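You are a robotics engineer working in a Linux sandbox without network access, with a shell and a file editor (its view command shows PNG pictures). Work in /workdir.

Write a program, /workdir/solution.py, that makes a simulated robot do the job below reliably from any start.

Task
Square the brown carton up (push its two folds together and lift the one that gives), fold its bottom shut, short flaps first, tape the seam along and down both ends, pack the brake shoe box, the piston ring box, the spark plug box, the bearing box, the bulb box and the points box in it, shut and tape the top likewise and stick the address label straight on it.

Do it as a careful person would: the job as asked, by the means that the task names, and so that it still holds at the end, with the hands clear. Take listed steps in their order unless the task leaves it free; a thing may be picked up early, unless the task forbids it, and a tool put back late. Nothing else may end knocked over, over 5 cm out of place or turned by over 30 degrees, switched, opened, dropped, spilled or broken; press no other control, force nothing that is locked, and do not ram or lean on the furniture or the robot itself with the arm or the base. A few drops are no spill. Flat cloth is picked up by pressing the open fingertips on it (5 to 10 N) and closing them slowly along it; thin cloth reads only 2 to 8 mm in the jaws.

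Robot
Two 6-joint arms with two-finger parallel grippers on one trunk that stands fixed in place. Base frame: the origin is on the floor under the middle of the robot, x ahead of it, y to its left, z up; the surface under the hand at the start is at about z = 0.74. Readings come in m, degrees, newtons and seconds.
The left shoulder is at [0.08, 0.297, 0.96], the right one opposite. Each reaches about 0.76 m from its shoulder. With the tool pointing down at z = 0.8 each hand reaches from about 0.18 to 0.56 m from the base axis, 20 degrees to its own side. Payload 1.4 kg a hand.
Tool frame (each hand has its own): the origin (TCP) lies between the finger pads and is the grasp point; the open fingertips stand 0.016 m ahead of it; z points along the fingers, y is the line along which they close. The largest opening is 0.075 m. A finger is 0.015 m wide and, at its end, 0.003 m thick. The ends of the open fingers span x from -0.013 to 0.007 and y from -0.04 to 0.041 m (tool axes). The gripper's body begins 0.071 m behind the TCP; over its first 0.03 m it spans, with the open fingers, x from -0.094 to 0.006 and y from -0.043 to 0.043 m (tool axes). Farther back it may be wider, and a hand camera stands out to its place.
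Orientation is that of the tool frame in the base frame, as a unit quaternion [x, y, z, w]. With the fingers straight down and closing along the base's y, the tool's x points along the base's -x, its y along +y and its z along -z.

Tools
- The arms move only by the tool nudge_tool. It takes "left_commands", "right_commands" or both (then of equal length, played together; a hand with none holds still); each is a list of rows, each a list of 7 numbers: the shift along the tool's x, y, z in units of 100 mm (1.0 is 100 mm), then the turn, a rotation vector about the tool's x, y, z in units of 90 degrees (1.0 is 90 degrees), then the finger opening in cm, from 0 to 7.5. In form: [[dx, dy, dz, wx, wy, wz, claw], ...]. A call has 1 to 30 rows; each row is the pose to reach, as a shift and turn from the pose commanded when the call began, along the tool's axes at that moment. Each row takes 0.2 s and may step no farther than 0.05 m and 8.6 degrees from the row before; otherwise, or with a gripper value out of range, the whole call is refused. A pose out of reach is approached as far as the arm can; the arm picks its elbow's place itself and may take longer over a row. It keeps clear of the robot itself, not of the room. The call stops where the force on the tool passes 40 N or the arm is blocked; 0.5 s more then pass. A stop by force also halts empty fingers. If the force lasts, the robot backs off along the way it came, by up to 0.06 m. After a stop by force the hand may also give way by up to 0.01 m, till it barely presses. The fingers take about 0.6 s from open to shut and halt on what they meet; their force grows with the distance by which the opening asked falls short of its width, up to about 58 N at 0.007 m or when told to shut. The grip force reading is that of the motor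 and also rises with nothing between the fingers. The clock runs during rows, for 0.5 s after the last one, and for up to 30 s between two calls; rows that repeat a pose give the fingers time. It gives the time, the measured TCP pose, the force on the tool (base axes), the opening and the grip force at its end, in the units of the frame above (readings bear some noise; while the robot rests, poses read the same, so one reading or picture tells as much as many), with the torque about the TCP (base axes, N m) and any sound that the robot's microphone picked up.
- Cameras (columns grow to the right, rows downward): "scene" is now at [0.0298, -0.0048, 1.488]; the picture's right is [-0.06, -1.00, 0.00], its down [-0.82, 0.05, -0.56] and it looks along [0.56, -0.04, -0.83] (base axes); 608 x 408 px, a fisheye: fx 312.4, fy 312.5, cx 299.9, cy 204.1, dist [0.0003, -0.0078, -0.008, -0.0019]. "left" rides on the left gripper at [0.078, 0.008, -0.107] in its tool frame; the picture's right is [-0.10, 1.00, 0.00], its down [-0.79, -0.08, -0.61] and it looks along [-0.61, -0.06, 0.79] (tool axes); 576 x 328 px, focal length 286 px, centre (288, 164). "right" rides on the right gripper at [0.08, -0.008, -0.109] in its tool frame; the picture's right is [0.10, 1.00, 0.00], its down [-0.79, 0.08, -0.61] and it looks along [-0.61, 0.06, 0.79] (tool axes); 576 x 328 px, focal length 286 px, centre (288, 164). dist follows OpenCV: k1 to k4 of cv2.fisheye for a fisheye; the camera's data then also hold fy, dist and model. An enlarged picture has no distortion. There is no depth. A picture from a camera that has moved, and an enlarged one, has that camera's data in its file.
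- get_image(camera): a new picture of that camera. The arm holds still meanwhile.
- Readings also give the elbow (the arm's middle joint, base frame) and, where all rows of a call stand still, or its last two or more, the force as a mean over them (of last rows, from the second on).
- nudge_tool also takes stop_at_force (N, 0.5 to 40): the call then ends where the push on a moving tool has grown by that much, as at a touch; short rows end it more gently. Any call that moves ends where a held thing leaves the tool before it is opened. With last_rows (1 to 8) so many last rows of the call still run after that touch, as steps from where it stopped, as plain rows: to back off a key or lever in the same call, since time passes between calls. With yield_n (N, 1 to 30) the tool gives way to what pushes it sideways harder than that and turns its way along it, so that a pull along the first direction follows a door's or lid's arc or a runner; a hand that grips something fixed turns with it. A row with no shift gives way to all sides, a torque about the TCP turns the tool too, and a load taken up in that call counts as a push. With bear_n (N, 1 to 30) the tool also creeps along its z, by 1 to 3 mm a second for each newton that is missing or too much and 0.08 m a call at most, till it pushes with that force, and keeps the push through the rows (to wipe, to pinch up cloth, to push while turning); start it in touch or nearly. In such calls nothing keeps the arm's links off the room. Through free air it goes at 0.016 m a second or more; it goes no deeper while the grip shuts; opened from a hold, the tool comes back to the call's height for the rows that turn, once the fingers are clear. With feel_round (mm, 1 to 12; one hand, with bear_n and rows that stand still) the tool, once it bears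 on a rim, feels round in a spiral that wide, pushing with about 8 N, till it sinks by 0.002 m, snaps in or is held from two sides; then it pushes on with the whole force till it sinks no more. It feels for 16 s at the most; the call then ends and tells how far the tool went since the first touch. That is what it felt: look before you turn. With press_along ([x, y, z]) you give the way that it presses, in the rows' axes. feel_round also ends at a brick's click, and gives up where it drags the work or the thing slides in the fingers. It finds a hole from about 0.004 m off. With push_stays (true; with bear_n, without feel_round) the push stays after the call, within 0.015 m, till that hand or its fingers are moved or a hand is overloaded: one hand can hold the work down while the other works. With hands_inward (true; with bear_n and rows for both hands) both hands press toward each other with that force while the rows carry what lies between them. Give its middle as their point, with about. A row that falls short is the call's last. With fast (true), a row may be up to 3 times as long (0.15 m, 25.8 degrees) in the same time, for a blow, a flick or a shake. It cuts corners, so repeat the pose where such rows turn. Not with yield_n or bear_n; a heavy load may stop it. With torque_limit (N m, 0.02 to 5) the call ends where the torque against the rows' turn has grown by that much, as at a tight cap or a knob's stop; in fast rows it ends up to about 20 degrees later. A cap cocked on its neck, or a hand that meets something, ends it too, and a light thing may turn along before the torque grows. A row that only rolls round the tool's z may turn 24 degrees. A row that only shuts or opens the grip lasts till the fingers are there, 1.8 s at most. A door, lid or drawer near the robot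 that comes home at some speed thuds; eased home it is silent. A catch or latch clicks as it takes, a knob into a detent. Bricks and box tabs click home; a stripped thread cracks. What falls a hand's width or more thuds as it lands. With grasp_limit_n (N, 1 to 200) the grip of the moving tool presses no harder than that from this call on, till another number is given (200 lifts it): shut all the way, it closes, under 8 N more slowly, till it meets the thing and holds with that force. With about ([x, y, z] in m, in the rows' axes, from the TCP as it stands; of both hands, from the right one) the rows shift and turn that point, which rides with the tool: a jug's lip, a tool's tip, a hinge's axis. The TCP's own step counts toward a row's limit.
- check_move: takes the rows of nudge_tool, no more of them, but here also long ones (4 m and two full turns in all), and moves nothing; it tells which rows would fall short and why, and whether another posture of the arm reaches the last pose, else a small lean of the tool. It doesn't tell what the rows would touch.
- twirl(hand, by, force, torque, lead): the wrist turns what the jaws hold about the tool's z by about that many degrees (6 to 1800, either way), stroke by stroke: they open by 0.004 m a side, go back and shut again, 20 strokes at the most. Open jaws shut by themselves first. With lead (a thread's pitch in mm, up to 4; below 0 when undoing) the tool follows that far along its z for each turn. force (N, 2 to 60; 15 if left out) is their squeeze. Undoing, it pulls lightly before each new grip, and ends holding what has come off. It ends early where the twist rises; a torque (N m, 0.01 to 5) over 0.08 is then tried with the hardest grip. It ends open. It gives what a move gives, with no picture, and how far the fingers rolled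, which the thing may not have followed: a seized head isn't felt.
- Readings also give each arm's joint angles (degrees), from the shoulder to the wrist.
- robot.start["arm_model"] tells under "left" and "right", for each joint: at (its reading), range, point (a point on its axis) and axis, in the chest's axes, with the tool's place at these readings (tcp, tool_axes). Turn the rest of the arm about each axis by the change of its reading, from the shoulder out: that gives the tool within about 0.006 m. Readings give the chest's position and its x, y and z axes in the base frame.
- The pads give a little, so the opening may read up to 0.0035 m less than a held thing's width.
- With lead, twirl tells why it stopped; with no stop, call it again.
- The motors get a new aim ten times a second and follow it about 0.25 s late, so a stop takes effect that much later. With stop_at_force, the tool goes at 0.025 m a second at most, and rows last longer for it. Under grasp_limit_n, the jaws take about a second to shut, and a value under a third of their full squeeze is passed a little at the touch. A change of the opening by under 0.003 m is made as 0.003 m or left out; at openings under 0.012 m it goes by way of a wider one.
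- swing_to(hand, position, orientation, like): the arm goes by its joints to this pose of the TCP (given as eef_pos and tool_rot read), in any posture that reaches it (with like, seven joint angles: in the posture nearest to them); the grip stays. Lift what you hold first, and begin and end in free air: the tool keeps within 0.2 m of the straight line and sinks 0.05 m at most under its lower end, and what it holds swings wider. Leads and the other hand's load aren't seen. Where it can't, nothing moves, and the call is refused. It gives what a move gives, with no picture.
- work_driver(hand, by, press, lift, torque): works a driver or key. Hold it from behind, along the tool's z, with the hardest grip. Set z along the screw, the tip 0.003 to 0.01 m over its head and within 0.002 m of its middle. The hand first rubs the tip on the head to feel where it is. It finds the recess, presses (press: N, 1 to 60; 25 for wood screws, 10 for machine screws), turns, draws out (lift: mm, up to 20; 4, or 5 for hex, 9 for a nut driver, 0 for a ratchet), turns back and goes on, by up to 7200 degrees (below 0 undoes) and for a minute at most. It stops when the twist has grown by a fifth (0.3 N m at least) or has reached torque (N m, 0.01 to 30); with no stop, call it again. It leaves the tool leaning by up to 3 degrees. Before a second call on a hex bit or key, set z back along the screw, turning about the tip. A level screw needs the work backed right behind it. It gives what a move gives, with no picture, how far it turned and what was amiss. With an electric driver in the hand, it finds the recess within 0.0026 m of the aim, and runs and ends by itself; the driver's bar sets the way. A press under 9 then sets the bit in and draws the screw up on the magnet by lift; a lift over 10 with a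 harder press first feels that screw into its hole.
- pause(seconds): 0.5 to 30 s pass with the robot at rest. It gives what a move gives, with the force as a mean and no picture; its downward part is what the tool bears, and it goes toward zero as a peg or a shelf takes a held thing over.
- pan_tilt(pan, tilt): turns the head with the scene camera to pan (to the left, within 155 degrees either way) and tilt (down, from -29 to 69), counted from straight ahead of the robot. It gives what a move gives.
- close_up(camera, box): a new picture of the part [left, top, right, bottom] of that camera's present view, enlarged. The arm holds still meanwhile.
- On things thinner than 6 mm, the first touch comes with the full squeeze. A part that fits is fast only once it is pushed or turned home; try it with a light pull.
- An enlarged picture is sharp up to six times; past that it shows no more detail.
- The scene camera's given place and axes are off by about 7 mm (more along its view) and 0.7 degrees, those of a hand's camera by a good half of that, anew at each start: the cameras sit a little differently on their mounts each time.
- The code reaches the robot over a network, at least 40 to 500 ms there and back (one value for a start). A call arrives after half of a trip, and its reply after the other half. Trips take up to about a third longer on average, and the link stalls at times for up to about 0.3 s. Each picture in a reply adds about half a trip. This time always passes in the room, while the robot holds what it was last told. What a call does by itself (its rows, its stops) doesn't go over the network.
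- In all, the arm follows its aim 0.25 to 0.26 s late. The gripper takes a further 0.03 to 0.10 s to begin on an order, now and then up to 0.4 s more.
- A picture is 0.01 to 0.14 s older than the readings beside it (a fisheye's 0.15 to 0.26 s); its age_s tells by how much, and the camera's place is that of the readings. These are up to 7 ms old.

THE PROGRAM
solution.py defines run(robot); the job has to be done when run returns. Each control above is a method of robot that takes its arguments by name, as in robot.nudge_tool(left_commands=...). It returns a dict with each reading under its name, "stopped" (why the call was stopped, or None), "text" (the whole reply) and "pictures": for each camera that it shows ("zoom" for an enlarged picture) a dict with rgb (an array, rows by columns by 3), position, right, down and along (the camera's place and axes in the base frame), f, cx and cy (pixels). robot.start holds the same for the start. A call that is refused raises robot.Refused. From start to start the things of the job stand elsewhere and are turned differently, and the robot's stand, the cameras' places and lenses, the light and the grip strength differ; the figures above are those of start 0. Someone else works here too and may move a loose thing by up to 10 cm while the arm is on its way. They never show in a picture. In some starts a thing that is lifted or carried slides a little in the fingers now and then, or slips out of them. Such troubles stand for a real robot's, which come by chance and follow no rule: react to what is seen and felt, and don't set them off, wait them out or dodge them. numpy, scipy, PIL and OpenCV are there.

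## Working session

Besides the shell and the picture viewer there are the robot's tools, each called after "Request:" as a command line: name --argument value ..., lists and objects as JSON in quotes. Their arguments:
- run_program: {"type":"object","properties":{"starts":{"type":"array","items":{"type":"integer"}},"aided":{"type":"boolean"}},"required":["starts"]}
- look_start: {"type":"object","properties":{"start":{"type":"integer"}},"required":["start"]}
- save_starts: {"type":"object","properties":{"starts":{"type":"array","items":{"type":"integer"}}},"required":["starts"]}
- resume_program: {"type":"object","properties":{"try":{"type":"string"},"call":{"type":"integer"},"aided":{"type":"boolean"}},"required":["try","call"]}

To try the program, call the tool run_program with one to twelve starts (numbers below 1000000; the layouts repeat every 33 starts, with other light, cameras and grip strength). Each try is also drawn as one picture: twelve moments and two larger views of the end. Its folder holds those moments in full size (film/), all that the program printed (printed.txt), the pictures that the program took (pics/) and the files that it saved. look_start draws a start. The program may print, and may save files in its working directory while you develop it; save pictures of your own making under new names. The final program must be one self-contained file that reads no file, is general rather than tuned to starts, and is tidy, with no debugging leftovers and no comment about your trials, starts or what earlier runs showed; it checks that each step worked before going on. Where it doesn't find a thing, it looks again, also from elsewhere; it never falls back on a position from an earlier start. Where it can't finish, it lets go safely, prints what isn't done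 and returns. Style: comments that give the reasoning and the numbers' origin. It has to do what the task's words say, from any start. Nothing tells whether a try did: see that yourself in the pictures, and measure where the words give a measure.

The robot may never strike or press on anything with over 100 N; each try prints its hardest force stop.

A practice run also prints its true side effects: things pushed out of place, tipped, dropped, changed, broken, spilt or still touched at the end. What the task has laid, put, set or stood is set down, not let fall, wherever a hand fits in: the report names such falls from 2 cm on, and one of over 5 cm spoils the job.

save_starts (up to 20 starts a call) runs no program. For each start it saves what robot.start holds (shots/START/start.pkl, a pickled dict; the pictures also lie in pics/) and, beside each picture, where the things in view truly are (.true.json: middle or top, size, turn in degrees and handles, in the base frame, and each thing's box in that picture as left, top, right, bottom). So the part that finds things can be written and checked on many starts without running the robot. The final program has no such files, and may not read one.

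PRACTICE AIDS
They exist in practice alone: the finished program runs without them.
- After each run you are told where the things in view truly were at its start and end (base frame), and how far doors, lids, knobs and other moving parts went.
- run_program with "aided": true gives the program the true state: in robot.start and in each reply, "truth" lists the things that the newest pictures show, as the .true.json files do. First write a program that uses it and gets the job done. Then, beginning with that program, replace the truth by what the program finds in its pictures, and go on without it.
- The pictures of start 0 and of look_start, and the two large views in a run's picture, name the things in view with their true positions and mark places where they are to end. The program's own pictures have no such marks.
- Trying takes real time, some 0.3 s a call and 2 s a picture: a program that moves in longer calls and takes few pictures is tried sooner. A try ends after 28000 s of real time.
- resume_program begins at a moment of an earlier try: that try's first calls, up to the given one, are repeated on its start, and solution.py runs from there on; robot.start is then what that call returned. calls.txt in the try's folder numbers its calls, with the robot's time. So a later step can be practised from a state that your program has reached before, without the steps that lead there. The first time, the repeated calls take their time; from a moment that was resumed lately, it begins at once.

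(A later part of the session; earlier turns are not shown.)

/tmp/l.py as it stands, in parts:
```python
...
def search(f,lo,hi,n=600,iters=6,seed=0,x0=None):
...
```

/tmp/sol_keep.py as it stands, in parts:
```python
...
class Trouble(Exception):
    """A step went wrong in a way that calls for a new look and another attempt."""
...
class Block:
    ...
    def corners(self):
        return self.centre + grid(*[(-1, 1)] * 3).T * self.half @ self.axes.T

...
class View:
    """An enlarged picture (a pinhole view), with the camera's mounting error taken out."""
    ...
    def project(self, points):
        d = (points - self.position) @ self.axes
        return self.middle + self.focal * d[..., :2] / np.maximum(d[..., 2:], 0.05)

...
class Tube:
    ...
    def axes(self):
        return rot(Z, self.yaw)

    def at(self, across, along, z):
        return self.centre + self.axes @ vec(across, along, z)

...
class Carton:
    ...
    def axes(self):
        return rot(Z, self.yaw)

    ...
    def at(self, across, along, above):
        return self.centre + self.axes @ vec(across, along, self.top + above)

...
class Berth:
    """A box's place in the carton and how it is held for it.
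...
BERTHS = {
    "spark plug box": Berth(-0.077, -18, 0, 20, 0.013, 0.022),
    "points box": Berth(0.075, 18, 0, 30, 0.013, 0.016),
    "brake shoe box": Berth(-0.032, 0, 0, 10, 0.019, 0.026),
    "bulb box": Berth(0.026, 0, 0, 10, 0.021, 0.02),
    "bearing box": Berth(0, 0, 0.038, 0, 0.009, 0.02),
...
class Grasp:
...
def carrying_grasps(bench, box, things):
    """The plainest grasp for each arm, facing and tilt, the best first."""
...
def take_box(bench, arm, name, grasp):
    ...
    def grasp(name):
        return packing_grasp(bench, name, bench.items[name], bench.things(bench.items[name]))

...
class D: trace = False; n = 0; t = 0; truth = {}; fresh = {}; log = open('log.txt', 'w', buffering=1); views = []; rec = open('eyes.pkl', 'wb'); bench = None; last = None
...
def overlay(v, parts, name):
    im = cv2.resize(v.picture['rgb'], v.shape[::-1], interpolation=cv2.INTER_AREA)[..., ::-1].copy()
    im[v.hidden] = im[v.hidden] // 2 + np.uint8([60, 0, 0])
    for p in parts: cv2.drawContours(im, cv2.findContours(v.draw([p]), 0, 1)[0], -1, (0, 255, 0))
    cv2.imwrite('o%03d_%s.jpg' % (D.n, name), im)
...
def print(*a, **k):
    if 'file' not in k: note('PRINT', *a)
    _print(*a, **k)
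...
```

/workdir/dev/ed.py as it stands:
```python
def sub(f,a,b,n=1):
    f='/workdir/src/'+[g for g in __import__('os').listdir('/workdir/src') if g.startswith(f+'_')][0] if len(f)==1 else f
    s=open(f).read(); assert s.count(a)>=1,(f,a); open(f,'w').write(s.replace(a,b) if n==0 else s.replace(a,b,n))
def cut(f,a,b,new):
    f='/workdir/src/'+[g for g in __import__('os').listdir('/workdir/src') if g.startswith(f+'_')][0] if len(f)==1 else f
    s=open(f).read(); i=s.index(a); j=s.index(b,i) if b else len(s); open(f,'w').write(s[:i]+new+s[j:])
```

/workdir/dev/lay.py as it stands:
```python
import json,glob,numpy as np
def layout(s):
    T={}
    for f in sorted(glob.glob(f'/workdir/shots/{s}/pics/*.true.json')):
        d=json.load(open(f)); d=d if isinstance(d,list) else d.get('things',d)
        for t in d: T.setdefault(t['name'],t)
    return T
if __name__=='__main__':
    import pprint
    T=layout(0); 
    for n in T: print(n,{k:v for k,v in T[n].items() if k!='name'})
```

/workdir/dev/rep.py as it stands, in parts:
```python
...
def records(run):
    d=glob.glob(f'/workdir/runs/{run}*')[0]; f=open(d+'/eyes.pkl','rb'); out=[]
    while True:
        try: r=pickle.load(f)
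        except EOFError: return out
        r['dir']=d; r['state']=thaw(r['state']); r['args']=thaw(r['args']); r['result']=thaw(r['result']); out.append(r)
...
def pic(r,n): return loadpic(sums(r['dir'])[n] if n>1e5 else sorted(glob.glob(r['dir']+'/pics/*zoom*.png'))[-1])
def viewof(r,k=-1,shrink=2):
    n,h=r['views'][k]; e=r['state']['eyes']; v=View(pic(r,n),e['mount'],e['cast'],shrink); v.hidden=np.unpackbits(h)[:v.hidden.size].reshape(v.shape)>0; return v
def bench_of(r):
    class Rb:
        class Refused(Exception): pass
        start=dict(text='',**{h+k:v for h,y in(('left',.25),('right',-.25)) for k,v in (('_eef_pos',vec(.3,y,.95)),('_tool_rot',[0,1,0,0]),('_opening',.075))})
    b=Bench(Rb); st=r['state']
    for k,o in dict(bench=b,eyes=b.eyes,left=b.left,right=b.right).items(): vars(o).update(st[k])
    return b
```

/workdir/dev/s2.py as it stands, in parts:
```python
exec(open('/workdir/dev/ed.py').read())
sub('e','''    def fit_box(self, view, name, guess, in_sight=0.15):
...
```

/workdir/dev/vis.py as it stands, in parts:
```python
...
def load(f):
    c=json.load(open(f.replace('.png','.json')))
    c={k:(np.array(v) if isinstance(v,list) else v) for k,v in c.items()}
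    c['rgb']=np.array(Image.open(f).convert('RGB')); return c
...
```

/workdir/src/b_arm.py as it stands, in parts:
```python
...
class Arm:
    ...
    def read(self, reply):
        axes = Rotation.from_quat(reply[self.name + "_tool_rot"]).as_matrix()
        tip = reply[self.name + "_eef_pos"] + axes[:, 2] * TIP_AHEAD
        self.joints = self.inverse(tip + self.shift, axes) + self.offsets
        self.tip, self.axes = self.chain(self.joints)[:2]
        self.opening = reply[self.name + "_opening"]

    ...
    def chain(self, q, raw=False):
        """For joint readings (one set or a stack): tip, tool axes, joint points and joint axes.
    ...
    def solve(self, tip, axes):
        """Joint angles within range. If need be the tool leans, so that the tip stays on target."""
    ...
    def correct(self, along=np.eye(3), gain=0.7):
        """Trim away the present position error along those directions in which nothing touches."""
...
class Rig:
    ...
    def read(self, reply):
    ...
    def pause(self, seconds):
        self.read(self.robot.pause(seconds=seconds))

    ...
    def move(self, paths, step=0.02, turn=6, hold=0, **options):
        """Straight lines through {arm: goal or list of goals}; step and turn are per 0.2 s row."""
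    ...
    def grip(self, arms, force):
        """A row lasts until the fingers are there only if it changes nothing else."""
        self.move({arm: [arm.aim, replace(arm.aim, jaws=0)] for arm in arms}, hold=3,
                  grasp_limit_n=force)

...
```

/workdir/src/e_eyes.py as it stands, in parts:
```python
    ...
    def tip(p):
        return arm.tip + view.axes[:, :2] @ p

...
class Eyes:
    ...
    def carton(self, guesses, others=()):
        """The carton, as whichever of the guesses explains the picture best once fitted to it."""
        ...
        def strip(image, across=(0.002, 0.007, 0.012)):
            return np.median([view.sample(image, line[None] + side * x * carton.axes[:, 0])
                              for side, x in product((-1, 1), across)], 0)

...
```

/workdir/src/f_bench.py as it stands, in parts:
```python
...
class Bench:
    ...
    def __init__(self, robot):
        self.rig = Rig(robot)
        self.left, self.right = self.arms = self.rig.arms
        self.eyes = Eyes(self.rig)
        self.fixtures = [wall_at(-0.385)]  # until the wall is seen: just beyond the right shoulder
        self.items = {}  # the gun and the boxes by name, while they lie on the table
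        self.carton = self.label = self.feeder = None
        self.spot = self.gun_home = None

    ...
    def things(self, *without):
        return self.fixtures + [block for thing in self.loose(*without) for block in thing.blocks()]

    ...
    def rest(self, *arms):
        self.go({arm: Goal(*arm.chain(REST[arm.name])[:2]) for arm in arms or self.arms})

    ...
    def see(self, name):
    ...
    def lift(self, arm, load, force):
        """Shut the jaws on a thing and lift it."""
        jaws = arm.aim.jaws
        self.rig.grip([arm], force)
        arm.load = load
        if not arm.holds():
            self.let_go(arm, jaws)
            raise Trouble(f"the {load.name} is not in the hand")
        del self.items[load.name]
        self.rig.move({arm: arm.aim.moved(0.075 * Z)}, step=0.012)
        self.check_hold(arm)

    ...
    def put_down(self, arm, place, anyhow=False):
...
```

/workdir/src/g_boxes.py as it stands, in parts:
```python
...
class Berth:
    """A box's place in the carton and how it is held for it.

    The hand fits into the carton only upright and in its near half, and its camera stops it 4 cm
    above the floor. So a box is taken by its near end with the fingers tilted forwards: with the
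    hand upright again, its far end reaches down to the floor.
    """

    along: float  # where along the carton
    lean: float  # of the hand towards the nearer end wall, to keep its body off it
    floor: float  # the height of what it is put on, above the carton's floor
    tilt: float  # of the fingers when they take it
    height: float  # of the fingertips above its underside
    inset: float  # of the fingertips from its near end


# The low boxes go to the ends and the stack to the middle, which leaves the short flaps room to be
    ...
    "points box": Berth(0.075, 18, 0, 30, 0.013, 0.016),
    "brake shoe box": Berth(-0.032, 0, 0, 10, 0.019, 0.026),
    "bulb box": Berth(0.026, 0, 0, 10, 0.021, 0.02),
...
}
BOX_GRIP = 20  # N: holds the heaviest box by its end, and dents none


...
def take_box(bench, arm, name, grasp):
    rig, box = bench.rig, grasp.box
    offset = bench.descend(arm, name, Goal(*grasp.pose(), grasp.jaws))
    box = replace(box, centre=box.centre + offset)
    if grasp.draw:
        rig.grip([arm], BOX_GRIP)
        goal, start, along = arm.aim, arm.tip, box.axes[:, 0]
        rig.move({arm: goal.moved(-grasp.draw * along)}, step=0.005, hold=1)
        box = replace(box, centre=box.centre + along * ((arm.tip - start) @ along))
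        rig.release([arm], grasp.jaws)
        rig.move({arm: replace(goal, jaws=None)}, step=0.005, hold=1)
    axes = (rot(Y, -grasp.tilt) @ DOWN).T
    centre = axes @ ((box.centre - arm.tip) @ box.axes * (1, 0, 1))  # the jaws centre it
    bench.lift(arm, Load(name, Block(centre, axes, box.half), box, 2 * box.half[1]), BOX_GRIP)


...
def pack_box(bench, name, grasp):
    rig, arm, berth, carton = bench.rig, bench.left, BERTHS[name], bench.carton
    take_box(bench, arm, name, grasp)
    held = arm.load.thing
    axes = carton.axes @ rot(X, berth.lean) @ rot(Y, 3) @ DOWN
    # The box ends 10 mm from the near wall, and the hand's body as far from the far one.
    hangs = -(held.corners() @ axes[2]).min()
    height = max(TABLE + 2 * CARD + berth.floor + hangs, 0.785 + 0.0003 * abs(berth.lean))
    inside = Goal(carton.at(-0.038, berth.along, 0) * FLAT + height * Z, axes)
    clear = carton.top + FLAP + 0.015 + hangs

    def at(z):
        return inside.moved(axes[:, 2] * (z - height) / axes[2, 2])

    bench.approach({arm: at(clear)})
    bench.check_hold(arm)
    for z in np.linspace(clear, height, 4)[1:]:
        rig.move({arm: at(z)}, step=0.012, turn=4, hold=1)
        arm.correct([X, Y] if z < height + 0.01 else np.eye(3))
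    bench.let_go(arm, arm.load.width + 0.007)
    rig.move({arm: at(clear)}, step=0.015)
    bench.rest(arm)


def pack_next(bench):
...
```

View /workdir/v/m.png

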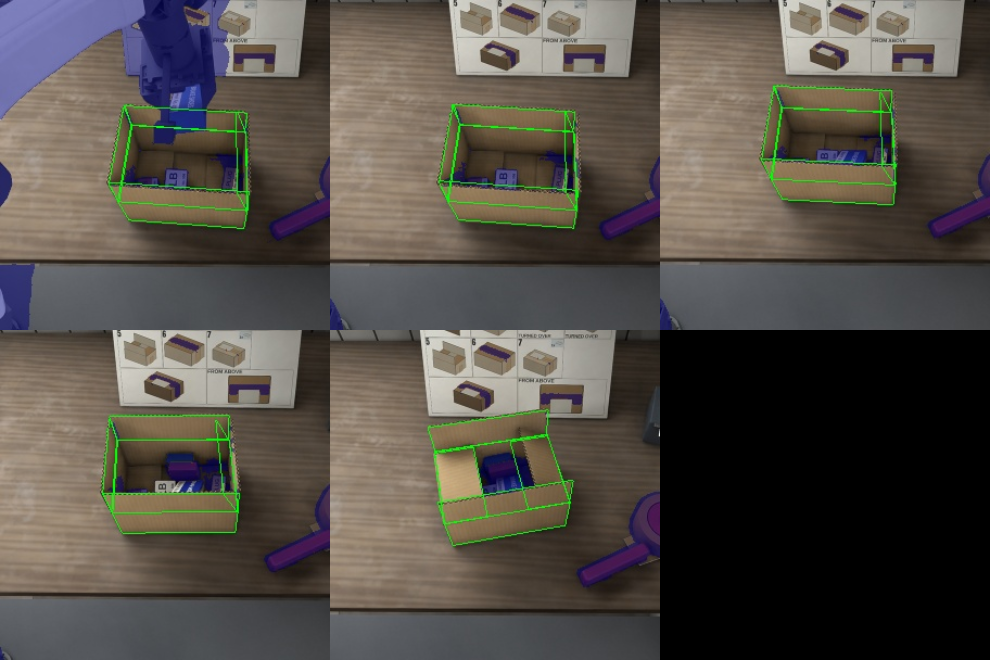

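```bash
cd /workdir; cat > dev/s_.py <<'E'
exec(open('/workdir/dev/rep.py').read())
for run in sorted(glob.glob('/workdir/runs/140_*')):
  out=[]; n={'left':1,'right':1}
  for r in records(os.path.basename(run)):
    if r['name']=='box_offset':
        E=r['state']['eyes']['range_errors']
        if len(E['left'])>n['left']: out.append('%s%.0f'%(r['args'][1][:2],E['left'][-1]*1e3)); n['left']=len(E['left'])
  print(run[-3:],*out)
E
python dev/s_.py; for s in 144 145 146 149 152 153 155; do f=runs/140_start$s/log.txt; awk -v s=$s '/> take_box|> take_gun/{t=$5 $6} /OFFSET/{o=$0; sub(/.*OFFSET/,"",o)} /PRINT (stopped|the .* box is not|a pose)/{print s,$1,t,$4,$5,$6,$7,substr(o,1,70)}' $f; done
```

```text
144 pi-9 bu-5 sp-6 be-10 sp-3 sp-4 bu-4 po-5 br-7 be-9 pi-8
145 be-12 bu-7 pi-9 po-9 bu-6 po-0 br-9 br-9 sp-4 be-11 pi-10
146 bu1 sp1 pi-2 br-2 br-1 br-1 be-3 bu1 sp-0 br-2 po-3 be-1 pi-1
147 bu-4 po-6 po-3 po-3 pi-8 br-3 bu-2 po2 sp1 br-3 br-5 br-2 br-4 be-6 pi-4
148 bu-2 sp-2 sp1 bu-1 po3 br-1 be-0 be-3 pi-5
149 bu1 be-3 pi-2 po0 bu2 br0 sp2 be-1 pi-3
150 po0 sp0 bu2 pi-2 br3 bu1 sp5 po2 br-0 be-2 pi0
151 pi-3 sp-2 po-3 bu1 br-4 po3 sp-3 be-7 pi-2
152 po1 sp5 pi1 be1 bu7 sp5 br4 po-1 po6 be2 pi2
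153 bu-11 sp-12 sp-28 bu-7 po-10 bu-13 be-13 pi-25 pi-11
154 be-6 bu-3 pi-5 po-5 bu-3 sp-4 br-6 be-6 pi-5
155 br3 po4 pi9 pi11 sp-3 br3 po9 bu4 be1 pi3
144 536 sparkplug stopped in row 7  l spa [-9. -1.] y2 q0.97 [-32.  14. 128.  17.  90.  -4.]
145 328 False stopped in row 8  l poi [-1. -3.] y-1 q0.98 [19. 64. 42. 67. 95. 44.]
145 570 brakeshoe stopped in row 4  l bra [ 1. -6.] y-1 q0.98 [-11.  29. 104.  40.  99.  61.]
146 176 brakeshoe stopped in row 7  l bra [-2. -1.] y0 q0.98 [-13.  45.  77.  45.  87. -11.]
146 200 brakeshoe stopped in row 7  l bra [-2. -1.] y0 q0.98 [-13.  41.  83.  42.  88.  -9.]
146 658 pointsbox stopped in row 11  l poi [-5.  6.] y2 q0.76 [-10.  70.  42.  30.  55. -36.]
146 957 True a pose was out  l pis [-1.  1.] y1 q0.97 [-27.  36.  97.  47.  90. -88.]
149 524 brakeshoe stopped in row 7  l bra [ 3. -0.] y-1 q0.91 [  2.  73.  35.  54. 143.  77.]
152 940 False stopped in row 11  l pis [3. 3.] y-2 q0.97 [-20.  34.  99.  45.  90. -78.]
153 665 pistonring the piston ring box  l pis [42.  5.] y8 q0.00 [ 6. 70. 34. 51. 91.  1.]
155 163 pistonring the piston ring box  l pis [9. 1.] y-5 q0.95 [ 30.  69.  36.  49. 104.  29.]
```

```bash
cd /workdir; cat > dev/s_.py <<'E'
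exec(open('/workdir/dev/rep.py').read())
ims=[]
for r in records('140_start147'):
    if r['name']=='carton' and r['n'] in (654,700,810):
        b=bench_of(r); v=viewof(r,shrink=1); a=b.left; h=a.load.thing
        print(r['n'],'held centre',h.centre,'tilt',np.degrees(np.arcsin(h.axes[2,0])).round())
        v.hidden[:]=False; im=overlay(v,[a.aim.tip+h.corners()@a.aim.axes.T]); c=v.project(a.aim.tip).astype(int)
        ims.append(cv2.resize(im[max(0,c[1]-130):c[1]+70,c[0]-90:c[0]+90],(300,330)))
ims.append(cv2.resize(cv2.imread(r['dir']+'/o789_hand.jpg'),(480,330)))
cv2.imwrite('/workdir/v/m.png',np.hstack(ims))
E
python dev/s_.py; dev/m 140_start147 641 655 | cut -c1-70
```

```text
641 l [0.6 .447 .815] e[3 2 11] 
642 OFFSET l bra [-13. 0.] y-4 q.98 [-14. 60. 50. 48. 93. 3.]
643 l [.583 .442 .788] e[-4 -3 -11] 
644 l [.588 .446 .799] e[1 0 0] 
645 l [.592 .447 .777] e[5 1 18] 
646 l [.589 .445 .767] e[2 0 8] 
647 l [.588 .446 .763] e[1 0 4] 
648 l [.587 .447 .759] e[0 1 0] o52.2 
649 l [.572 .444 .806] e[-15 -2 -28] r4 o51.1 
651 l [.359 .047 .988] e[3 -1 -4] r11 o51.1 
652 l [.357 .047 .989] e[1 0 -3] r11 o51.1 
653 l [.355 .048 .991] e[-1 0 -1] r11 o51.1 
654 carton Carton [.34 .057 -4.25 2.812 5. 1.25 1.25 15.] Traceback (most recent call last):
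  File "/workdir/dev/s_.py", line 5, in <module>
    b=bench_of(r); v=viewof(r,shrink=1); a=b.left; h=a.load.thing
                     ~~~~~~^^^^^^^^^^^^
  File "<string>", line 18, in viewof
ValueError: cannot reshape array of size 92416 into shape (608,608)
```

View /workdir/v/m.png

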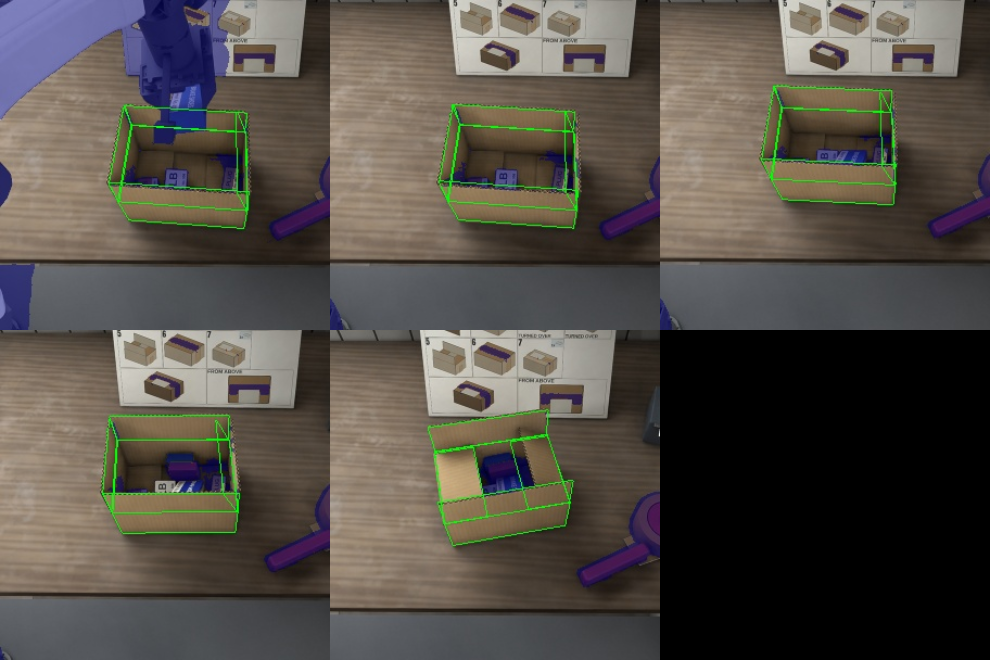

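```bash
cd /workdir; cat > dev/s_.py <<'E'
import glob,re
from collections import defaultdict
S=defaultdict(list)
for run in sorted(glob.glob('/workdir/runs/13[157]_*')+glob.glob('/workdir/runs/140_*')):
    name=None
    for l in open(run+'/log.txt',errors='ignore'):
        if '> pack_box' in l: name=l.split('pack_box')[1].strip(); k=None
        elif 'PRINT' in l: name=None
        elif name and ' carton ' in l: k=0
        elif name and k is not None and (m:=re.search(r' l \[(.*?)\] e\[(.*?)\]',l)):
            k+=1
            if k==3:
                z=float(m[1].split()[2]); e=int(m[2].split()[2]); S[name].append((e,round(z*1e3-e),run[-3:])); name=None
for n,v in S.items():
    v.sort(); print(n,len(v),[x[0] for x in v[::6]],v[-5:])
print([x for x in S['brake shoe box'] if x[1]>792])
E
python dev/s_.py; sed -n '/^def carry_box/,/^def turn_box/p' src/g_boxes.py | head -48
```

```text
bulb box 46 [-1, 0, 0, 1, 1, 1, 2, 3] [(3, 785, '134'), (3, 785, '135'), (3, 785, '137'), (5, 785, 't97'), (10, 793, '143')]
points box 45 [-1, 1, 2, 2, 3, 3, 4, 6] [(5, 791, 't95'), (5, 791, 't96'), (6, 790, '103'), (6, 790, '131'), (6, 791, '119')]
spark plug box 46 [1, 2, 2, 2, 3, 3, 4, 4] [(4, 791, '134'), (4, 791, '139'), (4, 791, '145'), (5, 790, '135'), (5, 791, '150')]
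brake shoe box 46 [-2, 1, 2, 3, 4, 5, 7, 9] [(9, 786, '142'), (9, 808, '106'), (11, 786, '103'), (16, 786, '134'), (22, 813, '147')]
bearing box 45 [-1, 0, 1, 1, 2, 3, 4, 7] [(6, 797, '134'), (6, 798, '139'), (7, 796, '143'), (7, 798, '105'), (23, 797, '147')]
piston ring box 45 [-1, 0, 0, 2, 2, 3, 5, 8] [(6, 830, 't87'), (7, 816, '134'), (8, 816, 't90'), (14, 818, '105'), (18, 817, '147')]
[(1, 806, 't88'), (3, 798, '138'), (4, 810, '153'), (4, 814, '120'), (5, 805, '154'), (6, 803, '105'), (6, 910, '135'), (8, 807, '139'), (9, 808, '106'), (22, 813, '147')]
def carry_box(bench, name, zone, spacing):
    """Carry a box out of the zone to where it can be taken for packing, or else part of the way.
    False if no arm can make it lie better than it does."""
    box = bench.items[name]
    things = bench.things(box)
    later = bench.things(box, bench.carton) + packing_place(bench).blocks()

    def cost(place):
        packable = packing_grasp(bench, name, place, later)
        return awkwardness(bench, place, zone) + 0.3 * (not packable)

    bar, plan = cost(box) - 0.04, None
    grasps = carrying_grasps(bench, box, things)
    for merit, arm, grasp in grasps[:8]:
        handicap = 0.3 * (grasps[0][0] - merit)
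        places = free_places(bench, grasp.box, things, spacing)
        rough = awkwardness(bench, places, zone) + handicap
        reached = slack(arm.inverse(*grasp.carried_to(places).pose())) > 8
        reached &= (norm(places.centre - box.centre) > 0.02) | (
            abs(wrap(bearing(places.axes[..., 0]) - yaw_of(grasp.box))) > 14)  # worth the while
        order = [k for k in np.argsort(rough) if reached[k] and rough[k] < bar][:900]
        places = Block(places.centre[order], places.axes[order], places.half)
        ease = grasp.carried_to(places).ease(bench, arm, things)
        for k in np.flatnonzero(ease > min(0.7, grasp.height / 0.02))[:40]:
            place = Block(places.centre[k], places.axes[k], places.half)
            if rough[order[k]] < bar and (full := cost(place) + handicap) < bar:
                bar, plan = full, (arm, grasp, place)
    if plan:
        arm, grasp, place = plan
        take_box(bench, arm, name, grasp)
        bench.put_down(arm, place)
        if place.half[0] < place.half[1]:
            bench.items[name] = lying(place.centre, yaw_of(place) + 90, box.half)
    return bool(plan)


def turn_box(bench, name):
```

```bash
cd /workdir; cat > dev/s_.py <<'E'
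exec(open('/workdir/dev/rep.py').read())
ims=[]
for r in records('140_start147'):
    if r['name']=='carton' and r['n'] in (654,810,818):
        b=bench_of(r); e=r['state']['eyes']; v=View(pic(r,r['views'][-1][0]),e['mount'],e['cast'],1); a=b.left
        v.hidden=np.zeros(v.shape,bool); parts=[]; c=v.project(b.carton.at(0,-.03,-.05)).astype(int)
        if a.load:
            h=a.load.thing; ax=a.chain(a.solve(a.aim.tip,a.aim.axes))[1]; parts=[a.aim.tip+h.corners()@ax.T]; c=v.project(a.aim.tip).astype(int)
        im=overlay(v,parts) if parts else v.picture['rgb'][...,::-1]
        ims.append(cv2.resize(im[max(0,c[1]-130):c[1]+70,c[0]-90:c[0]+90],(300,330)))
cv2.imwrite('/workdir/v/m.png',np.hstack(ims))
E
python dev/s_.py
```

```text
(no output)
```

View /workdir/v/m.png

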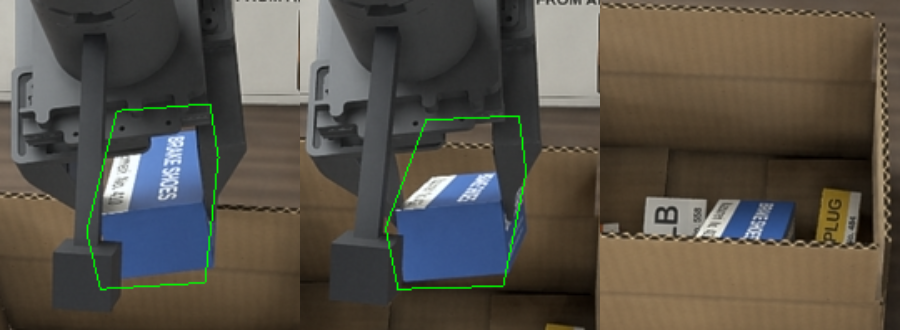

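```bash
cd /workdir/dev; cat > /tmp/x1.py <<'E'

def make_room(bench):
    global BOX_GRIP
    BOX_GRIP=200; name="brake shoe box"
    box=bench.see(name); _,arm,grasp=carrying_grasps(bench,box,bench.things(box))[0]
    take_box(bench,arm,name,grasp); bench.rig.pause(10); print(arm.opening, D.last['left_grip_force'])
    bench.put_down(arm,arm.load.source); bench.rest()
E
X=/tmp/x1.py python mk.py 2
```

```text
(no output)
```

Request:
run_program --starts '[147]' --aided true

```text
start 147: the program ran to its end; ended at 180 s after 120 calls; force stops 0; side effects: pk shoes broken; picture: runs/141_start147/film.png
truly, at the start (base frame, m): brown carton middle [0.426, 0.153, 0.742], turned -75.0 degrees; brake shoe box middle [0.557, 0.459, 0.758], turned 180.0 degrees; brown carton inside top [0.383, 0.142, 0.818], turned -75.0 degrees; piston ring box middle [0.523, 0.353, 0.749], turned 65.0 degrees; spark plug box middle [0.441, 0.538, 0.753], turned 25.0 degrees; bearing box middle [0.311, 0.493, 0.751], turned 51.0 degrees; bulb box middle [0.247, 0.301, 0.759], turned -62.0 degrees; points box middle [0.427, 0.383, 0.752], turned -93.0 degrees; address label middle [0.563, -0.333, 0.815], turned -107.0 degrees; brown carton back bottom flap middle [0.38, -0.015, 0.751], turned to 0.0 degrees (shut 90.0, open 0.0); brown carton front bottom flap middle [0.34, 0.13, 0.742], turned to 0.0 degrees (shut 90.0, open 0.0); brown carton left bottom flap middle [0.335, 0.165, 0.748], turned to 0.0 degrees (shut 90.0, open 0.0); brown carton back wall middle [0.465, 0.009, 0.751], turned to 178.0 degrees (shut 90.0, open 0.0); brown carton left wall middle [0.417, 0.187, 0.748], turned to 2.0 degrees (shut 90.0, open 0.0); red tape gun middle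 [0.438, -0.179, 0.769], turned 0.0 degrees; brown carton back top flap middle [0.551, 0.032, 0.751], turned to 0.0 degrees (shut 90.0, open 0.0)
truly, at the end (base frame, m): brake shoe box middle [0.631, 0.43, 0.758], turned -179.0 degrees; brown carton inside top [0.383, 0.142, 0.818], turned -75.0 degrees; piston ring box middle [0.523, 0.353, 0.749], turned 65.0 degrees; spark plug box middle [0.441, 0.538, 0.753], turned 25.0 degrees; bearing box middle [0.311, 0.493, 0.751], turned 51.0 degrees; bulb box middle [0.247, 0.301, 0.759], turned -62.0 degrees; points box middle [0.427, 0.383, 0.752], turned -93.0 degrees; address label middle [0.563, -0.333, 0.815], turned -107.0 degrees; label feeder middle [0.588, -0.34, 0.777], turned -107.0 degrees; red tape gun middle [0.438, -0.179, 0.769], turned 0.0 degrees
truly, parts that move: brown carton back bottom flap turns from 90 (shut) to 0 (open) degrees: 0 at the start, 0 to 0 on the way, 0 at the end; brown carton front bottom flap turns from 90 (shut) to 0 (open) degrees: 0 at the start, 0 to 0 on the way, 0 at the end; brown carton left bottom flap turns from 90 (shut) to 0 (open) degrees: 0 at the start, 0 to 0 on the way, 0 at the end; brown carton back wall turns from 90 (shut) to 0 (open) degrees: 178 at the start, 178 to 178 on the way, 178 at the end; brown carton left wall turns from 90 (shut) to 0 (open) degrees: 2 at the start, 2 to 2 on the way, 2 at the end; brown carton back top flap turns from 90 (shut) to 0 (open) degrees: 0 at the start, 0 to 0 on the way, 0 at the end; brown carton right bottom flap turns from 90 (shut) to 0 (open) degrees: -0 at the start, -0 to -0 on the way, -0 at the end; brown carton left top flap turns from 90 (shut) to 0 (open) degrees: 0 at the start, 0 to 0 on the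 way, 0 at the end
the brake shoe box has moved; trying again
0.0469 48.0
calls 120 t 179.6 real 133
```

```bash
cd /workdir/dev; cat > /tmp/x1.py <<'E'

TODO={"bulb box":24,"points box":28,"bearing box":32,"spark plug box":40,"piston ring box":36,"brake shoe box":34}
def make_room(bench):
    global BOX_GRIP
    for name in list(TODO):
        BOX_GRIP=TODO[name]
        box=bench.see(name); _,arm,grasp=carrying_grasps(bench,box,bench.things(box))[0]
        take_box(bench,arm,name,grasp); bench.rig.pause(10); print(name,BOX_GRIP,arm.opening, D.last[arm.name+'_grip_force'])
        bench.put_down(arm,arm.load.source); bench.rest(); del TODO[name]
E
X=/tmp/x1.py python mk.py 2
```

```text
(no output)
```

Request:
run_program --starts '[147]' --aided true

```text
start 147: the program ran to its end; ended at 385 s after 223 calls; force stops 0; side effects: none; picture: runs/142_start147/film.png
truly, at the start (base frame, m): brown carton middle [0.426, 0.153, 0.742], turned -75.0 degrees; brake shoe box middle [0.557, 0.459, 0.758], turned 180.0 degrees; brown carton inside top [0.383, 0.142, 0.818], turned -75.0 degrees; piston ring box middle [0.523, 0.353, 0.749], turned 65.0 degrees; spark plug box middle [0.441, 0.538, 0.753], turned 25.0 degrees; bearing box middle [0.311, 0.493, 0.751], turned 51.0 degrees; bulb box middle [0.247, 0.301, 0.759], turned -62.0 degrees; points box middle [0.427, 0.383, 0.752], turned -93.0 degrees; address label middle [0.563, -0.333, 0.815], turned -107.0 degrees; brown carton back bottom flap middle [0.38, -0.015, 0.751], turned to 0.0 degrees (shut 90.0, open 0.0); brown carton front bottom flap middle [0.34, 0.13, 0.742], turned to 0.0 degrees (shut 90.0, open 0.0); brown carton left bottom flap middle [0.335, 0.165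, 0.748], turned to 0.0 degrees (shut 90.0, open 0.0); brown carton back wall middle [0.465, 0.009, 0.751], turned to 178.0 degrees (shut 90.0, open 0.0); brown carton left wall middle [0.417, 0.187, 0.748], turned to 2.0 degrees (shut 90.0, open 0.0); red tape gun middle [0.438, -0.179, 0.769], turned 0.0 degrees; brown carton back top flap middle [0.551, 0.032, 0.751], turned to 0.0 degrees (shut 90.0, open 0.0)
truly, at the end (base frame, m): brake shoe box middle [0.559, 0.461, 0.758], turned -180.0 degrees; brown carton inside top [0.383, 0.142, 0.818], turned -75.0 degrees; piston ring box middle [0.521, 0.355, 0.749], turned 66.0 degrees; spark plug box middle [0.442, 0.54, 0.753], turned 30.0 degrees; bearing box middle [0.312, 0.495, 0.751], turned 51.0 degrees; bulb box middle [0.302, 0.313, 0.759], turned -57.0 degrees; points box middle [0.426, 0.383, 0.752], turned -88.0 degrees; address label middle [0.563, -0.333, 0.815], turned -107.0 degrees; label feeder middle [0.588, -0.34, 0.777], turned -107.0 degrees; red tape gun middle [0.438, -0.179, 0.769], turned 0.0 degrees
truly, parts that move: brown carton back bottom flap turns from 90 (shut) to 0 (open) degrees: 0 at the start, 0 to 0 on the way, 0 at the end; brown carton front bottom flap turns from 90 (shut) to 0 (open) degrees: 0 at the start, 0 to 0 on the way, 0 at the end; brown carton left bottom flap turns from 90 (shut) to 0 (open) degrees: 0 at the start, 0 to 0 on the way, 0 at the end; brown carton back wall turns from 90 (shut) to 0 (open) degrees: 178 at the start, 178 to 178 on the way, 178 at the end; brown carton left wall turns from 90 (shut) to 0 (open) degrees: 2 at the start, 2 to 2 on the way, 2 at the end; brown carton back top flap turns from 90 (shut) to 0 (open) degrees: 0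 at the start, 0 to 0 on the way, 0 at the end; brown carton right bottom flap turns from 90 (shut) to 0 (open) degrees: -0 at the start, -0 to -0 on the way, -0 at the end; brown carton left top flap turns from 90 (shut) to 0 (open) degrees: 0 at the start, 0 to 0 on the way, 0 at the end
the bulb box has moved; trying again
bulb box 24 0.0377 19.9
points box 28 0.0366 25.3
bearing box 32 0.0545 31.1
spark plug box 40 0.0246 35.9
piston ring box 36 0.0552 30.6
brake shoe box 34 0.0517 28.8
calls 223 t 385.1 real 273
```

```bash
cd /workdir; grep -n "BOX_GRIP" src/*.py | cut -c1-120; cat > /tmp/e.py <<'E'
exec(open('/workdir/dev/ed.py').read())
sub('g','''    inset: float  # of the fingertips from its near end
''','''    inset: float  # of the fingertips from its near end
    grip: float = 20  # N: enough to hold it by that end; the boxes bear about 40
''')
sub('g','Berth(-0.032, 0, 0, 10, 0.019, 0.026)','Berth(-0.032, 0, 0, 10, 0.019, 0.026, grip=28)')
sub('g','''BOX_GRIP = 20  # N: holds the heaviest box by its end, and dents none
''','')
sub('g','''    rig, box = bench.rig, grasp.box
    offset''','''    rig, box, force = bench.rig, grasp.box, BERTHS[name].grip
    offset''')
sub('g','rig.grip([arm], BOX_GRIP)','rig.grip([arm], force)')
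sub('g','2 * box.half[1]), BOX_GRIP)','2 * box.half[1]), force)')
sub('g','''        arm.correct([X, Y] if z < height + 0.01 else np.eye(3))
''','''        arm.correct([X, Y] if z < height + 0.01 else np.eye(3))
    if arm.tip[2] > height + 0.018 and name not in bench.balked:  # it has slewed in the fingers
        bench.balked.append(name)
        rig.move({arm: at(clear + 0.03)}, step=0.012, turn=4)
        raise Trouble(f"the {name} does not go down into the carton")
''')
sub('f','''        self.carton = self.label = self.feeder = None
''','''        self.balked = []  # boxes that have been taken out of the carton once, for a new grasp
        self.carton = self.label = self.feeder = None
''')
E
python /tmp/e.py; grep -n "BOX_GRIP" src/*.py; awk 'length>100' src/*.py; grep -a "^95[3-7] " runs/140_start146/log.txt | cut -c1-210; grep -a "^6[56][0-9] " runs/140_start153/log.txt | cut -c1-100 | tail -19 | head -15; grep -a "^15[4-9] \|^16[0-3] " runs/140_start155/log.txt | cut -c1-90
```

```text
src/g_boxes.py:30:BOX_GRIP = 20  # N: holds the heaviest box by its end, and dents none
src/g_boxes.py:132:        rig.grip([arm], BOX_GRIP)
src/g_boxes.py:140:    bench.lift(arm, Load(name, Block(centre, axes, box.half), box, 2 * box.half[1]), BOX_GRIP)
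953 1625.7      r [ 0.378 -0.405  0.815] e[0 0 0] r1 o30.0 
954 1627.5      r [ 0.412 -0.402  0.817] e[-1  0  2] r1 o22.1 
955 1628.6      r [ 0.412 -0.402  0.815] e[-1  0  0] r0 o22.1 
956 1630.9      r [ 0.413 -0.402  0.821] e[0 0 6] r2 o8.1 
957 1632.8    !  right hand out of reach, approached as far as the arm can: row 1 (row 1: the arm can't take that pose from this posture; short by 0.0 m and 4.0 degree
957 1632.8      r [ 0.419 -0.402  0.834] e[0 0 0] r0 o22.4 
957 1632.8 PRINT a pose was out of reach; trying again
651 1150.6 > pack_box piston ring box
651 1150.6 > take_box piston ring box
653 1156.5 piston ring box (array([0.654, 0.238, 0.749]), 84)
654 1158.1      l [0.645 0.24  0.791] e[-1  1 -1] r0 o75.0 
655 1158.1 OFFSET l pis [42.  5.] y8 q0.00 [ 6. 70. 34. 51. 91.  1.]
656 1159.5      l [0.646 0.24  0.789] e[-1  1  2] r0 o75.0 
657 1160.7      l [0.646 0.24  0.79 ] e[0 0 3] r0 o75.0 
658 1161.9      l [0.646 0.239 0.789] e[0 0 2] r0 o75.0 
659 1163.0      l [0.646 0.239 0.789] e[ 0 -1  2] r0 o75.0 
660 1164.2      l [0.647 0.239 0.787] e[1 0 0] r0 o75.0 
661 1166.1      l [0.651 0.239 0.752] e[4 0 5] r1 o75.0 
662 1167.3      l [0.65  0.239 0.75 ] e[4 0 3] r1 o75.0 
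663 1168.4      l [0.649 0.239 0.749] e[3 0 2] r1 o75.0 
664 1174.0      l [0.649 0.24  0.749] e[3 0 2] r2 o0.0 
665 1176.1      l [0.648 0.218 0.751] e[  2 -21   4] r4 o74.8 
155  220.3 piston ring box (array([0.583, 0.019, 0.749]), 92)
156  221.6      l [0.586 0.018 0.805] e[ 3 -1 11] r1 o74.9 
157  221.6 OFFSET l pis [9. 1.] y-5 q0.95 [ 30.  69.  36.  49. 104.  29.]
158  222.6      l [0.586 0.02  0.798] e[ 1 -1  9] r1 o74.9 
159  223.7      l [0.585 0.019 0.792] e[ 1 -1  3] r1 o74.9 
160  224.7      l [0.585 0.02  0.788] e[ 0  0 -1] r1 o74.9 
161  226.5      l [0.585 0.02  0.749] e[ 0 -1  0] r1 o74.9 
162  232.6      l [0.586 0.021 0.745] e[ 1  0 -4] r1 o0.0 
163  234.7      l [0.585 0.021 0.746] e[ 0  1 -3] r1 o74.9 
163  234.7 PRINT the piston ring box is not in the hand; trying again
```

```bash
cd /workdir/dev; Q=1 python dry.py 15 | tail -4 | cut -c1-150; python mk.py 99
```

```text
   folding the long top flaps  {'arms': 0.005}
   taping the top  {'arms': 0.008} >0.35,-0.24
   sticking on the label  {'rfeeder': -0.036}
   putting the tape gun back  {} >0.48,-0.18
```

Request:
run_program --starts '[147,156,157,158,159,160,161,162,163,164,165,166]'

```text
start 147: the program ran to its end; ended at 1699 s after 974 calls; force stops 0; side effects: none; picture: runs/143_start147/film.png
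truly, at the start (base frame, m): brown carton middle [0.426, 0.153, 0.742], turned -75.0 degrees; brake shoe box middle [0.557, 0.459, 0.758], turned 180.0 degrees; brown carton inside top [0.383, 0.142, 0.818], turned -75.0 degrees; piston ring box middle [0.523, 0.353, 0.749], turned 65.0 degrees; spark plug box middle [0.441, 0.538, 0.753], turned 25.0 degrees; bearing box middle [0.311, 0.493, 0.751], turned 51.0 degrees; bulb box middle [0.247, 0.301, 0.759], turned -62.0 degrees; points box middle [0.427, 0.383, 0.752], turned -93.0 degrees; address label middle [0.563, -0.333, 0.815], turned -107.0 degrees; brown carton back bottom flap middle [0.38, -0.015, 0.751], turned to 0.0 degrees (shut 90.0, open 0.0); brown carton front bottom flap middle [0.34, 0.13, 0.742], turned to 0.0 degrees (shut 90.0, open 0.0); brown carton left bottom flap middle [0.335, 0.165, 0.748], turned to 0.0 degrees (shut 90.0, open 0.0); brown carton back wall middle [0.465, 0.009, 0.751], turned to 178.0 degrees (shut 90.0, open 0.0); brown carton left wall middle [0.417, 0.187, 0.748], turned to 2.0 degrees (shut 90.0, open 0.0); red tape gun middle [0.438, -0.179, 0.769], turned 0.0 degrees; brown carton back top flap middle [0.551, 0.032, 0.751], turned to 0.0 degrees (shut 90.0, open 0.0)
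truly, at the end (base frame, m): brown carton middle [0.384, 0.1, 0.792], turned 34.0 degrees; piston ring box middle [0.446, 0.019, 0.814], turned 125.0 degrees; address label middle [0.441, 0.011, 0.845], turned -57.0 degrees; label feeder middle [0.588, -0.34, 0.777], turned -107.0 degrees; red tape gun middle [0.435, -0.18, 0.769], turned -1.0 degrees; brown carton back top flap middle [0.454, 0.009, 0.843], turned to 90.2 degrees (shut 90.0, open 0.0); brown carton left top flap middle [0.368, -0.002, 0.839], turned to 90.6 degrees (shut 90.0, open 0.0)
truly, parts that move: brown carton back bottom flap turns from 90 (shut) to 0 (open) degrees: 0 at the start, -3.4 to 90.3 on the way, 90 at the end; brown carton front bottom flap turns from 90 (shut) to 0 (open) degrees: 0 at the start, -0.1 to 90.3 on the way, 90 at the end; brown carton left bottom flap turns from 90 (shut) to 0 (open) degrees: 0 at the start, -1 to 153.3 on the way, 89.7 at the end; brown carton back wall turns from 90 (shut) to 0 (open) degrees: 178 at the start, 45 to 178 on the way, 92.6 at the end; brown carton left wall turns from 90 (shut) to 0 (open) degrees: 2 at the start, 2 to 135 on the way, 87.4 at the end; brown carton back top flap turns from 90 (shut) to 0 (open) degrees: 0 at the start, -0.4 to 90.4 on the way, 90.2 at the end; brown carton right bottom flap turns from 90 (shut) to 0 (open) degrees: -0 at the start, -0 to 153.4 on the way, 89.7 at the end; brown carton left top flap turns from 90 (shut) to 0 (open) degrees: 0 at the start, 0 to 152.5 on the way, 90.6 at the end
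the points box is not in the hand; trying again
Done.
calls 974 t 1698.5 real 1690

start 156: the program ran to its end; ended at 1625 s after 958 calls; force stops 0; side effects: none; picture: runs/143_start156/film.png
truly, at the start (base frame, m): brake shoe box middle [0.493, 0.427, 0.758], turned -103.0 degrees; brown carton inside top [0.4, 0.112, 0.818], turned -121.0 degrees; piston ring box middle [0.371, 0.323, 0.749], turned -113.0 degrees; spark plug box middle [0.508, 0.254, 0.753], turned 160.0 degrees; bearing box middle [0.351, 0.511, 0.751], turned -159.0 degrees; bulb box middle [0.629, 0.447, 0.759], turned -116.0 degrees; points box middle [0.262, 0.398, 0.752], turned -108.0 degrees; address label middle [0.501, -0.401, 0.815], turned -82.0 degrees; brown carton back bottom flap middle [0.285, 0.006, 0.751], turned to 0.0 degrees (shut 90.0, open 0.0); brown carton back wall middle [0.361, -0.04, 0.751], turned to 178.0 degrees (shut 90.0, open 0.0); brown carton left bottom flap middle [0.383, 0.163, 0.748], turned to 0.0 degrees (shut 90.0, open 0.0); brown carton front bottom flap middle [0.362, 0.134, 0.742], turned to 0.0 degrees (shut 90.0, open 0.0); brown carton back top flap middle [0.437, -0.086, 0.751], turned to 0.0 degrees (shut 90.0, open 0.0); brown carton left wall middle [0.456, 0.119, 0.748], turned to 2.0 degrees (shut 90.0, open 0.0); brown carton front top flap middle [0.514, 0.043, 0.742], turned to 0.0 degrees (shut 90.0, open 0.0); brown carton left top flap middle [0.529, 0.075, 0.748], turned to 0.0 degrees (shut 90.0, open 0.0)
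truly, at the end (base frame, m): brown carton middle [0.507, 0.0, 0.792], turned -113.0 degrees; piston ring box middle [0.408, 0.036, 0.814], turned 160.0 degrees; address label middle [0.459, 0.015, 0.845], turned -25.0 degrees; red tape gun middle [0.406, -0.252, 0.769], turned -6.0 degrees; label feeder middle [0.526, -0.398, 0.777], turned -82.0 degrees; brown carton right top flap middle [0.405, -0.04, 0.839], turned to 90.0 degrees (shut 90.0, open 0.0); brown carton right wall middle [0.391, -0.075, 0.792], turned to 87.8 degrees (shut 90.0, open 0.0); brown carton front top flap middle [0.472, 0.015, 0.843], turned to 90.3 degrees (shut 90.0, open 0.0)
truly, parts that move: brown carton back bottom flap turns from 90 (shut) to 0 (open) degrees: 0 at the start, -2.4 to 90.3 on the way, 90 at the end; brown carton back wall turns from 90 (shut) to 0 (open) degrees: 178 at the start, 45 to 178 on the way, 92.2 at the end; brown carton left bottom flap turns from 90 (shut) to 0 (open) degrees: 0 at the start, 0 to 153.6 on the way, 89.7 at the end; brown carton front bottom flap turns from 90 (shut) to 0 (open) degrees: 0 at the start, -2.4 to 90.4 on the way, 90 at the end; brown carton back top flap turns from 90 (shut) to 0 (open) degrees: 0 at the start, 0 to 90.4 on the way, 90.2 at the end; brown carton left wall turns from 90 (shut) to 0 (open) degrees: 2 at the start, 2 to 135 on the way, 87.8 at the end; brown carton front top flap turns from 90 (shut) to 0 (open) degrees: 0 at the start, -0.7 to 90.3 on the way, 90.3 at the end; brown carton left top flap turns from 90 (shut) to 0 (open) degrees: 0 at the start, 0 to 152.4 on the way, 90.5 at the end
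the points box is not to be seen; trying again
Done.
calls 958 t 1624.9 real 1607

start 157: the program ran to its end; ended at 1877 s after 913 calls; force stops 0; side effects: none; picture: runs/143_start157/film.png
truly, at the start (base frame, m): brown carton middle [0.478, 0.105, 0.742], turned -90.0 degrees; brake shoe box middle [0.562, 0.405, 0.758], turned 121.0 degrees; brown carton inside top [0.433, 0.105, 0.818], turned -90.0 degrees; piston ring box middle [0.713, 0.295, 0.749], turned 42.0 degrees; spark plug box middle [0.576, 0.254, 0.753], turned 1.0 degrees; bearing box middle [0.347, 0.371, 0.751], turned -120.0 degrees; bulb box middle [0.397, 0.492, 0.759], turned 119.0 degrees; points box middle [0.429, 0.378, 0.752], turned -21.0 degrees; address label middle [0.593, -0.375, 0.815], turned -90.0 degrees; brown carton back bottom flap middle [0.389, -0.045, 0.751], turned to 0.0 degrees (shut 90.0, open 0.0); brown carton front bottom flap middle [0.389, 0.105, 0.742], turned to 0.0 degrees (shut 90.0, open 0.0); brown carton left bottom flap middle [0.393, 0.14, 0.748], turned to 0.0 degrees (shut 90.0, open 0.0); brown carton back wall middle [0.478, -0.045, 0.751], turned to 178.0 degrees (shut 90.0, open 0.0); brown carton left wall middle [0.478, 0.14, 0.748], turned to 2.0 degrees (shut 90.0, open 0.0); brown carton back top flap middle [0.567, -0.045, 0.751], turned to 0.0 degrees (shut 90.0, open 0.0); brown carton front top flap middle [0.567, 0.105, 0.742], turned to 0.0 degrees (shut 90.0, open 0.0)
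truly, at the end (base frame, m): brown carton middle [0.38, 0.09, 0.792], turned 36.0 degrees; piston ring box middle [0.443, 0.007, 0.814], turned -140.0 degrees; address label middle [0.438, 0.004, 0.845], turned -56.0 degrees; red tape gun middle [0.513, -0.249, 0.769], turned 4.0 degrees; label feeder middle [0.619, -0.375, 0.777], turned -90.0 degrees; brown carton back top flap middle [0.452, 0.0, 0.843], turned to 90.2 degrees (shut 90.0, open 0.0); brown carton left top flap middle [0.366, -0.012, 0.838], turned to 91.0 degrees (shut 90.0, open 0.0)
truly, parts that move: brown carton back bottom flap turns from 90 (shut) to 0 (open) degrees: 0 at the start, -1.8 to 90.4 on the way, 90 at the end; brown carton front bottom flap turns from 90 (shut) to 0 (open) degrees: 0 at the start, -1.9 to 90.4 on the way, 90 at the end; brown carton left bottom flap turns from 90 (shut) to 0 (open) degrees: 0 at the start, 0 to 153.5 on the way, 89.7 at the end; brown carton back wall turns from 90 (shut) to 0 (open) degrees: 178 at the start, 45 to 178 on the way, 92.5 at the end; brown carton left wall turns from 90 (shut) to 0 (open) degrees: 2 at the start, 2 to 135 on the way, 87.5 at the end; brown carton back top flap turns from 90 (shut) to 0 (open) degrees: 0 at the start, 0 to 90.4 on the way, 90.2 at the end; brown carton front top flap turns from 90 (shut) to 0 (open) degrees: 0 at the start, -0.5 to 90.4 on the way, 90.2 at the end; brown carton left top flap turns from 90 (shut) to 0 (open) degrees: 0 at the start, 0 to 152.5 on the way, 91 at the end
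the spark plug box has moved; trying again
Done.
calls 913 t 1875.8 real 1767

start 158: the program ran to its end; ended at 1871 s after 969 calls; force stops 0; side effects: none; picture: runs/143_start158/film.png
truly, at the start (base frame, m): brown carton middle [0.326, -0.062, 0.742], turned -70.0 degrees; brake shoe box middle [0.575, 0.228, 0.758], turned -112.0 degrees; brown carton inside top [0.284, -0.077, 0.818], turned -70.0 degrees; piston ring box middle [0.552, 0.07, 0.749], turned -5.0 degrees; spark plug box middle [0.412, 0.287, 0.753], turned -148.0 degrees; bearing box middle [0.417, 0.124, 0.751], turned -110.0 degrees; bulb box middle [0.295, 0.275, 0.759], turned -110.0 degrees; points box middle [0.314, 0.139, 0.752], turned 90.0 degrees; brown carton left wall middle [0.314, -0.029, 0.748], turned to 2.0 degrees (shut 90.0, open 0.0); brown carton front bottom flap middle [0.243, -0.092, 0.742], turned to 0.0 degrees (shut 90.0, open 0.0); brown carton left bottom flap middle [0.234, -0.058, 0.748], turned to 0.0 degrees (shut 90.0, open 0.0); brown carton back wall middle [0.378, -0.202, 0.751], turned to 178.0 degrees (shut 90.0, open 0.0); brown carton back bottom flap middle [0.294, -0.233, 0.751], turned to 0.0 degrees (shut 90.0, open 0.0); brown carton left top flap middle [0.394, 0.001, 0.748], turned to 0.0 degrees (shut 90.0, open 0.0); brown carton front top flap middle [0.41, -0.031, 0.742], turned to 0.0 degrees (shut 90.0, open 0.0); brown carton back top flap middle [0.461, -0.172, 0.751], turned to 0.0 degrees (shut 90.0, open 0.0)
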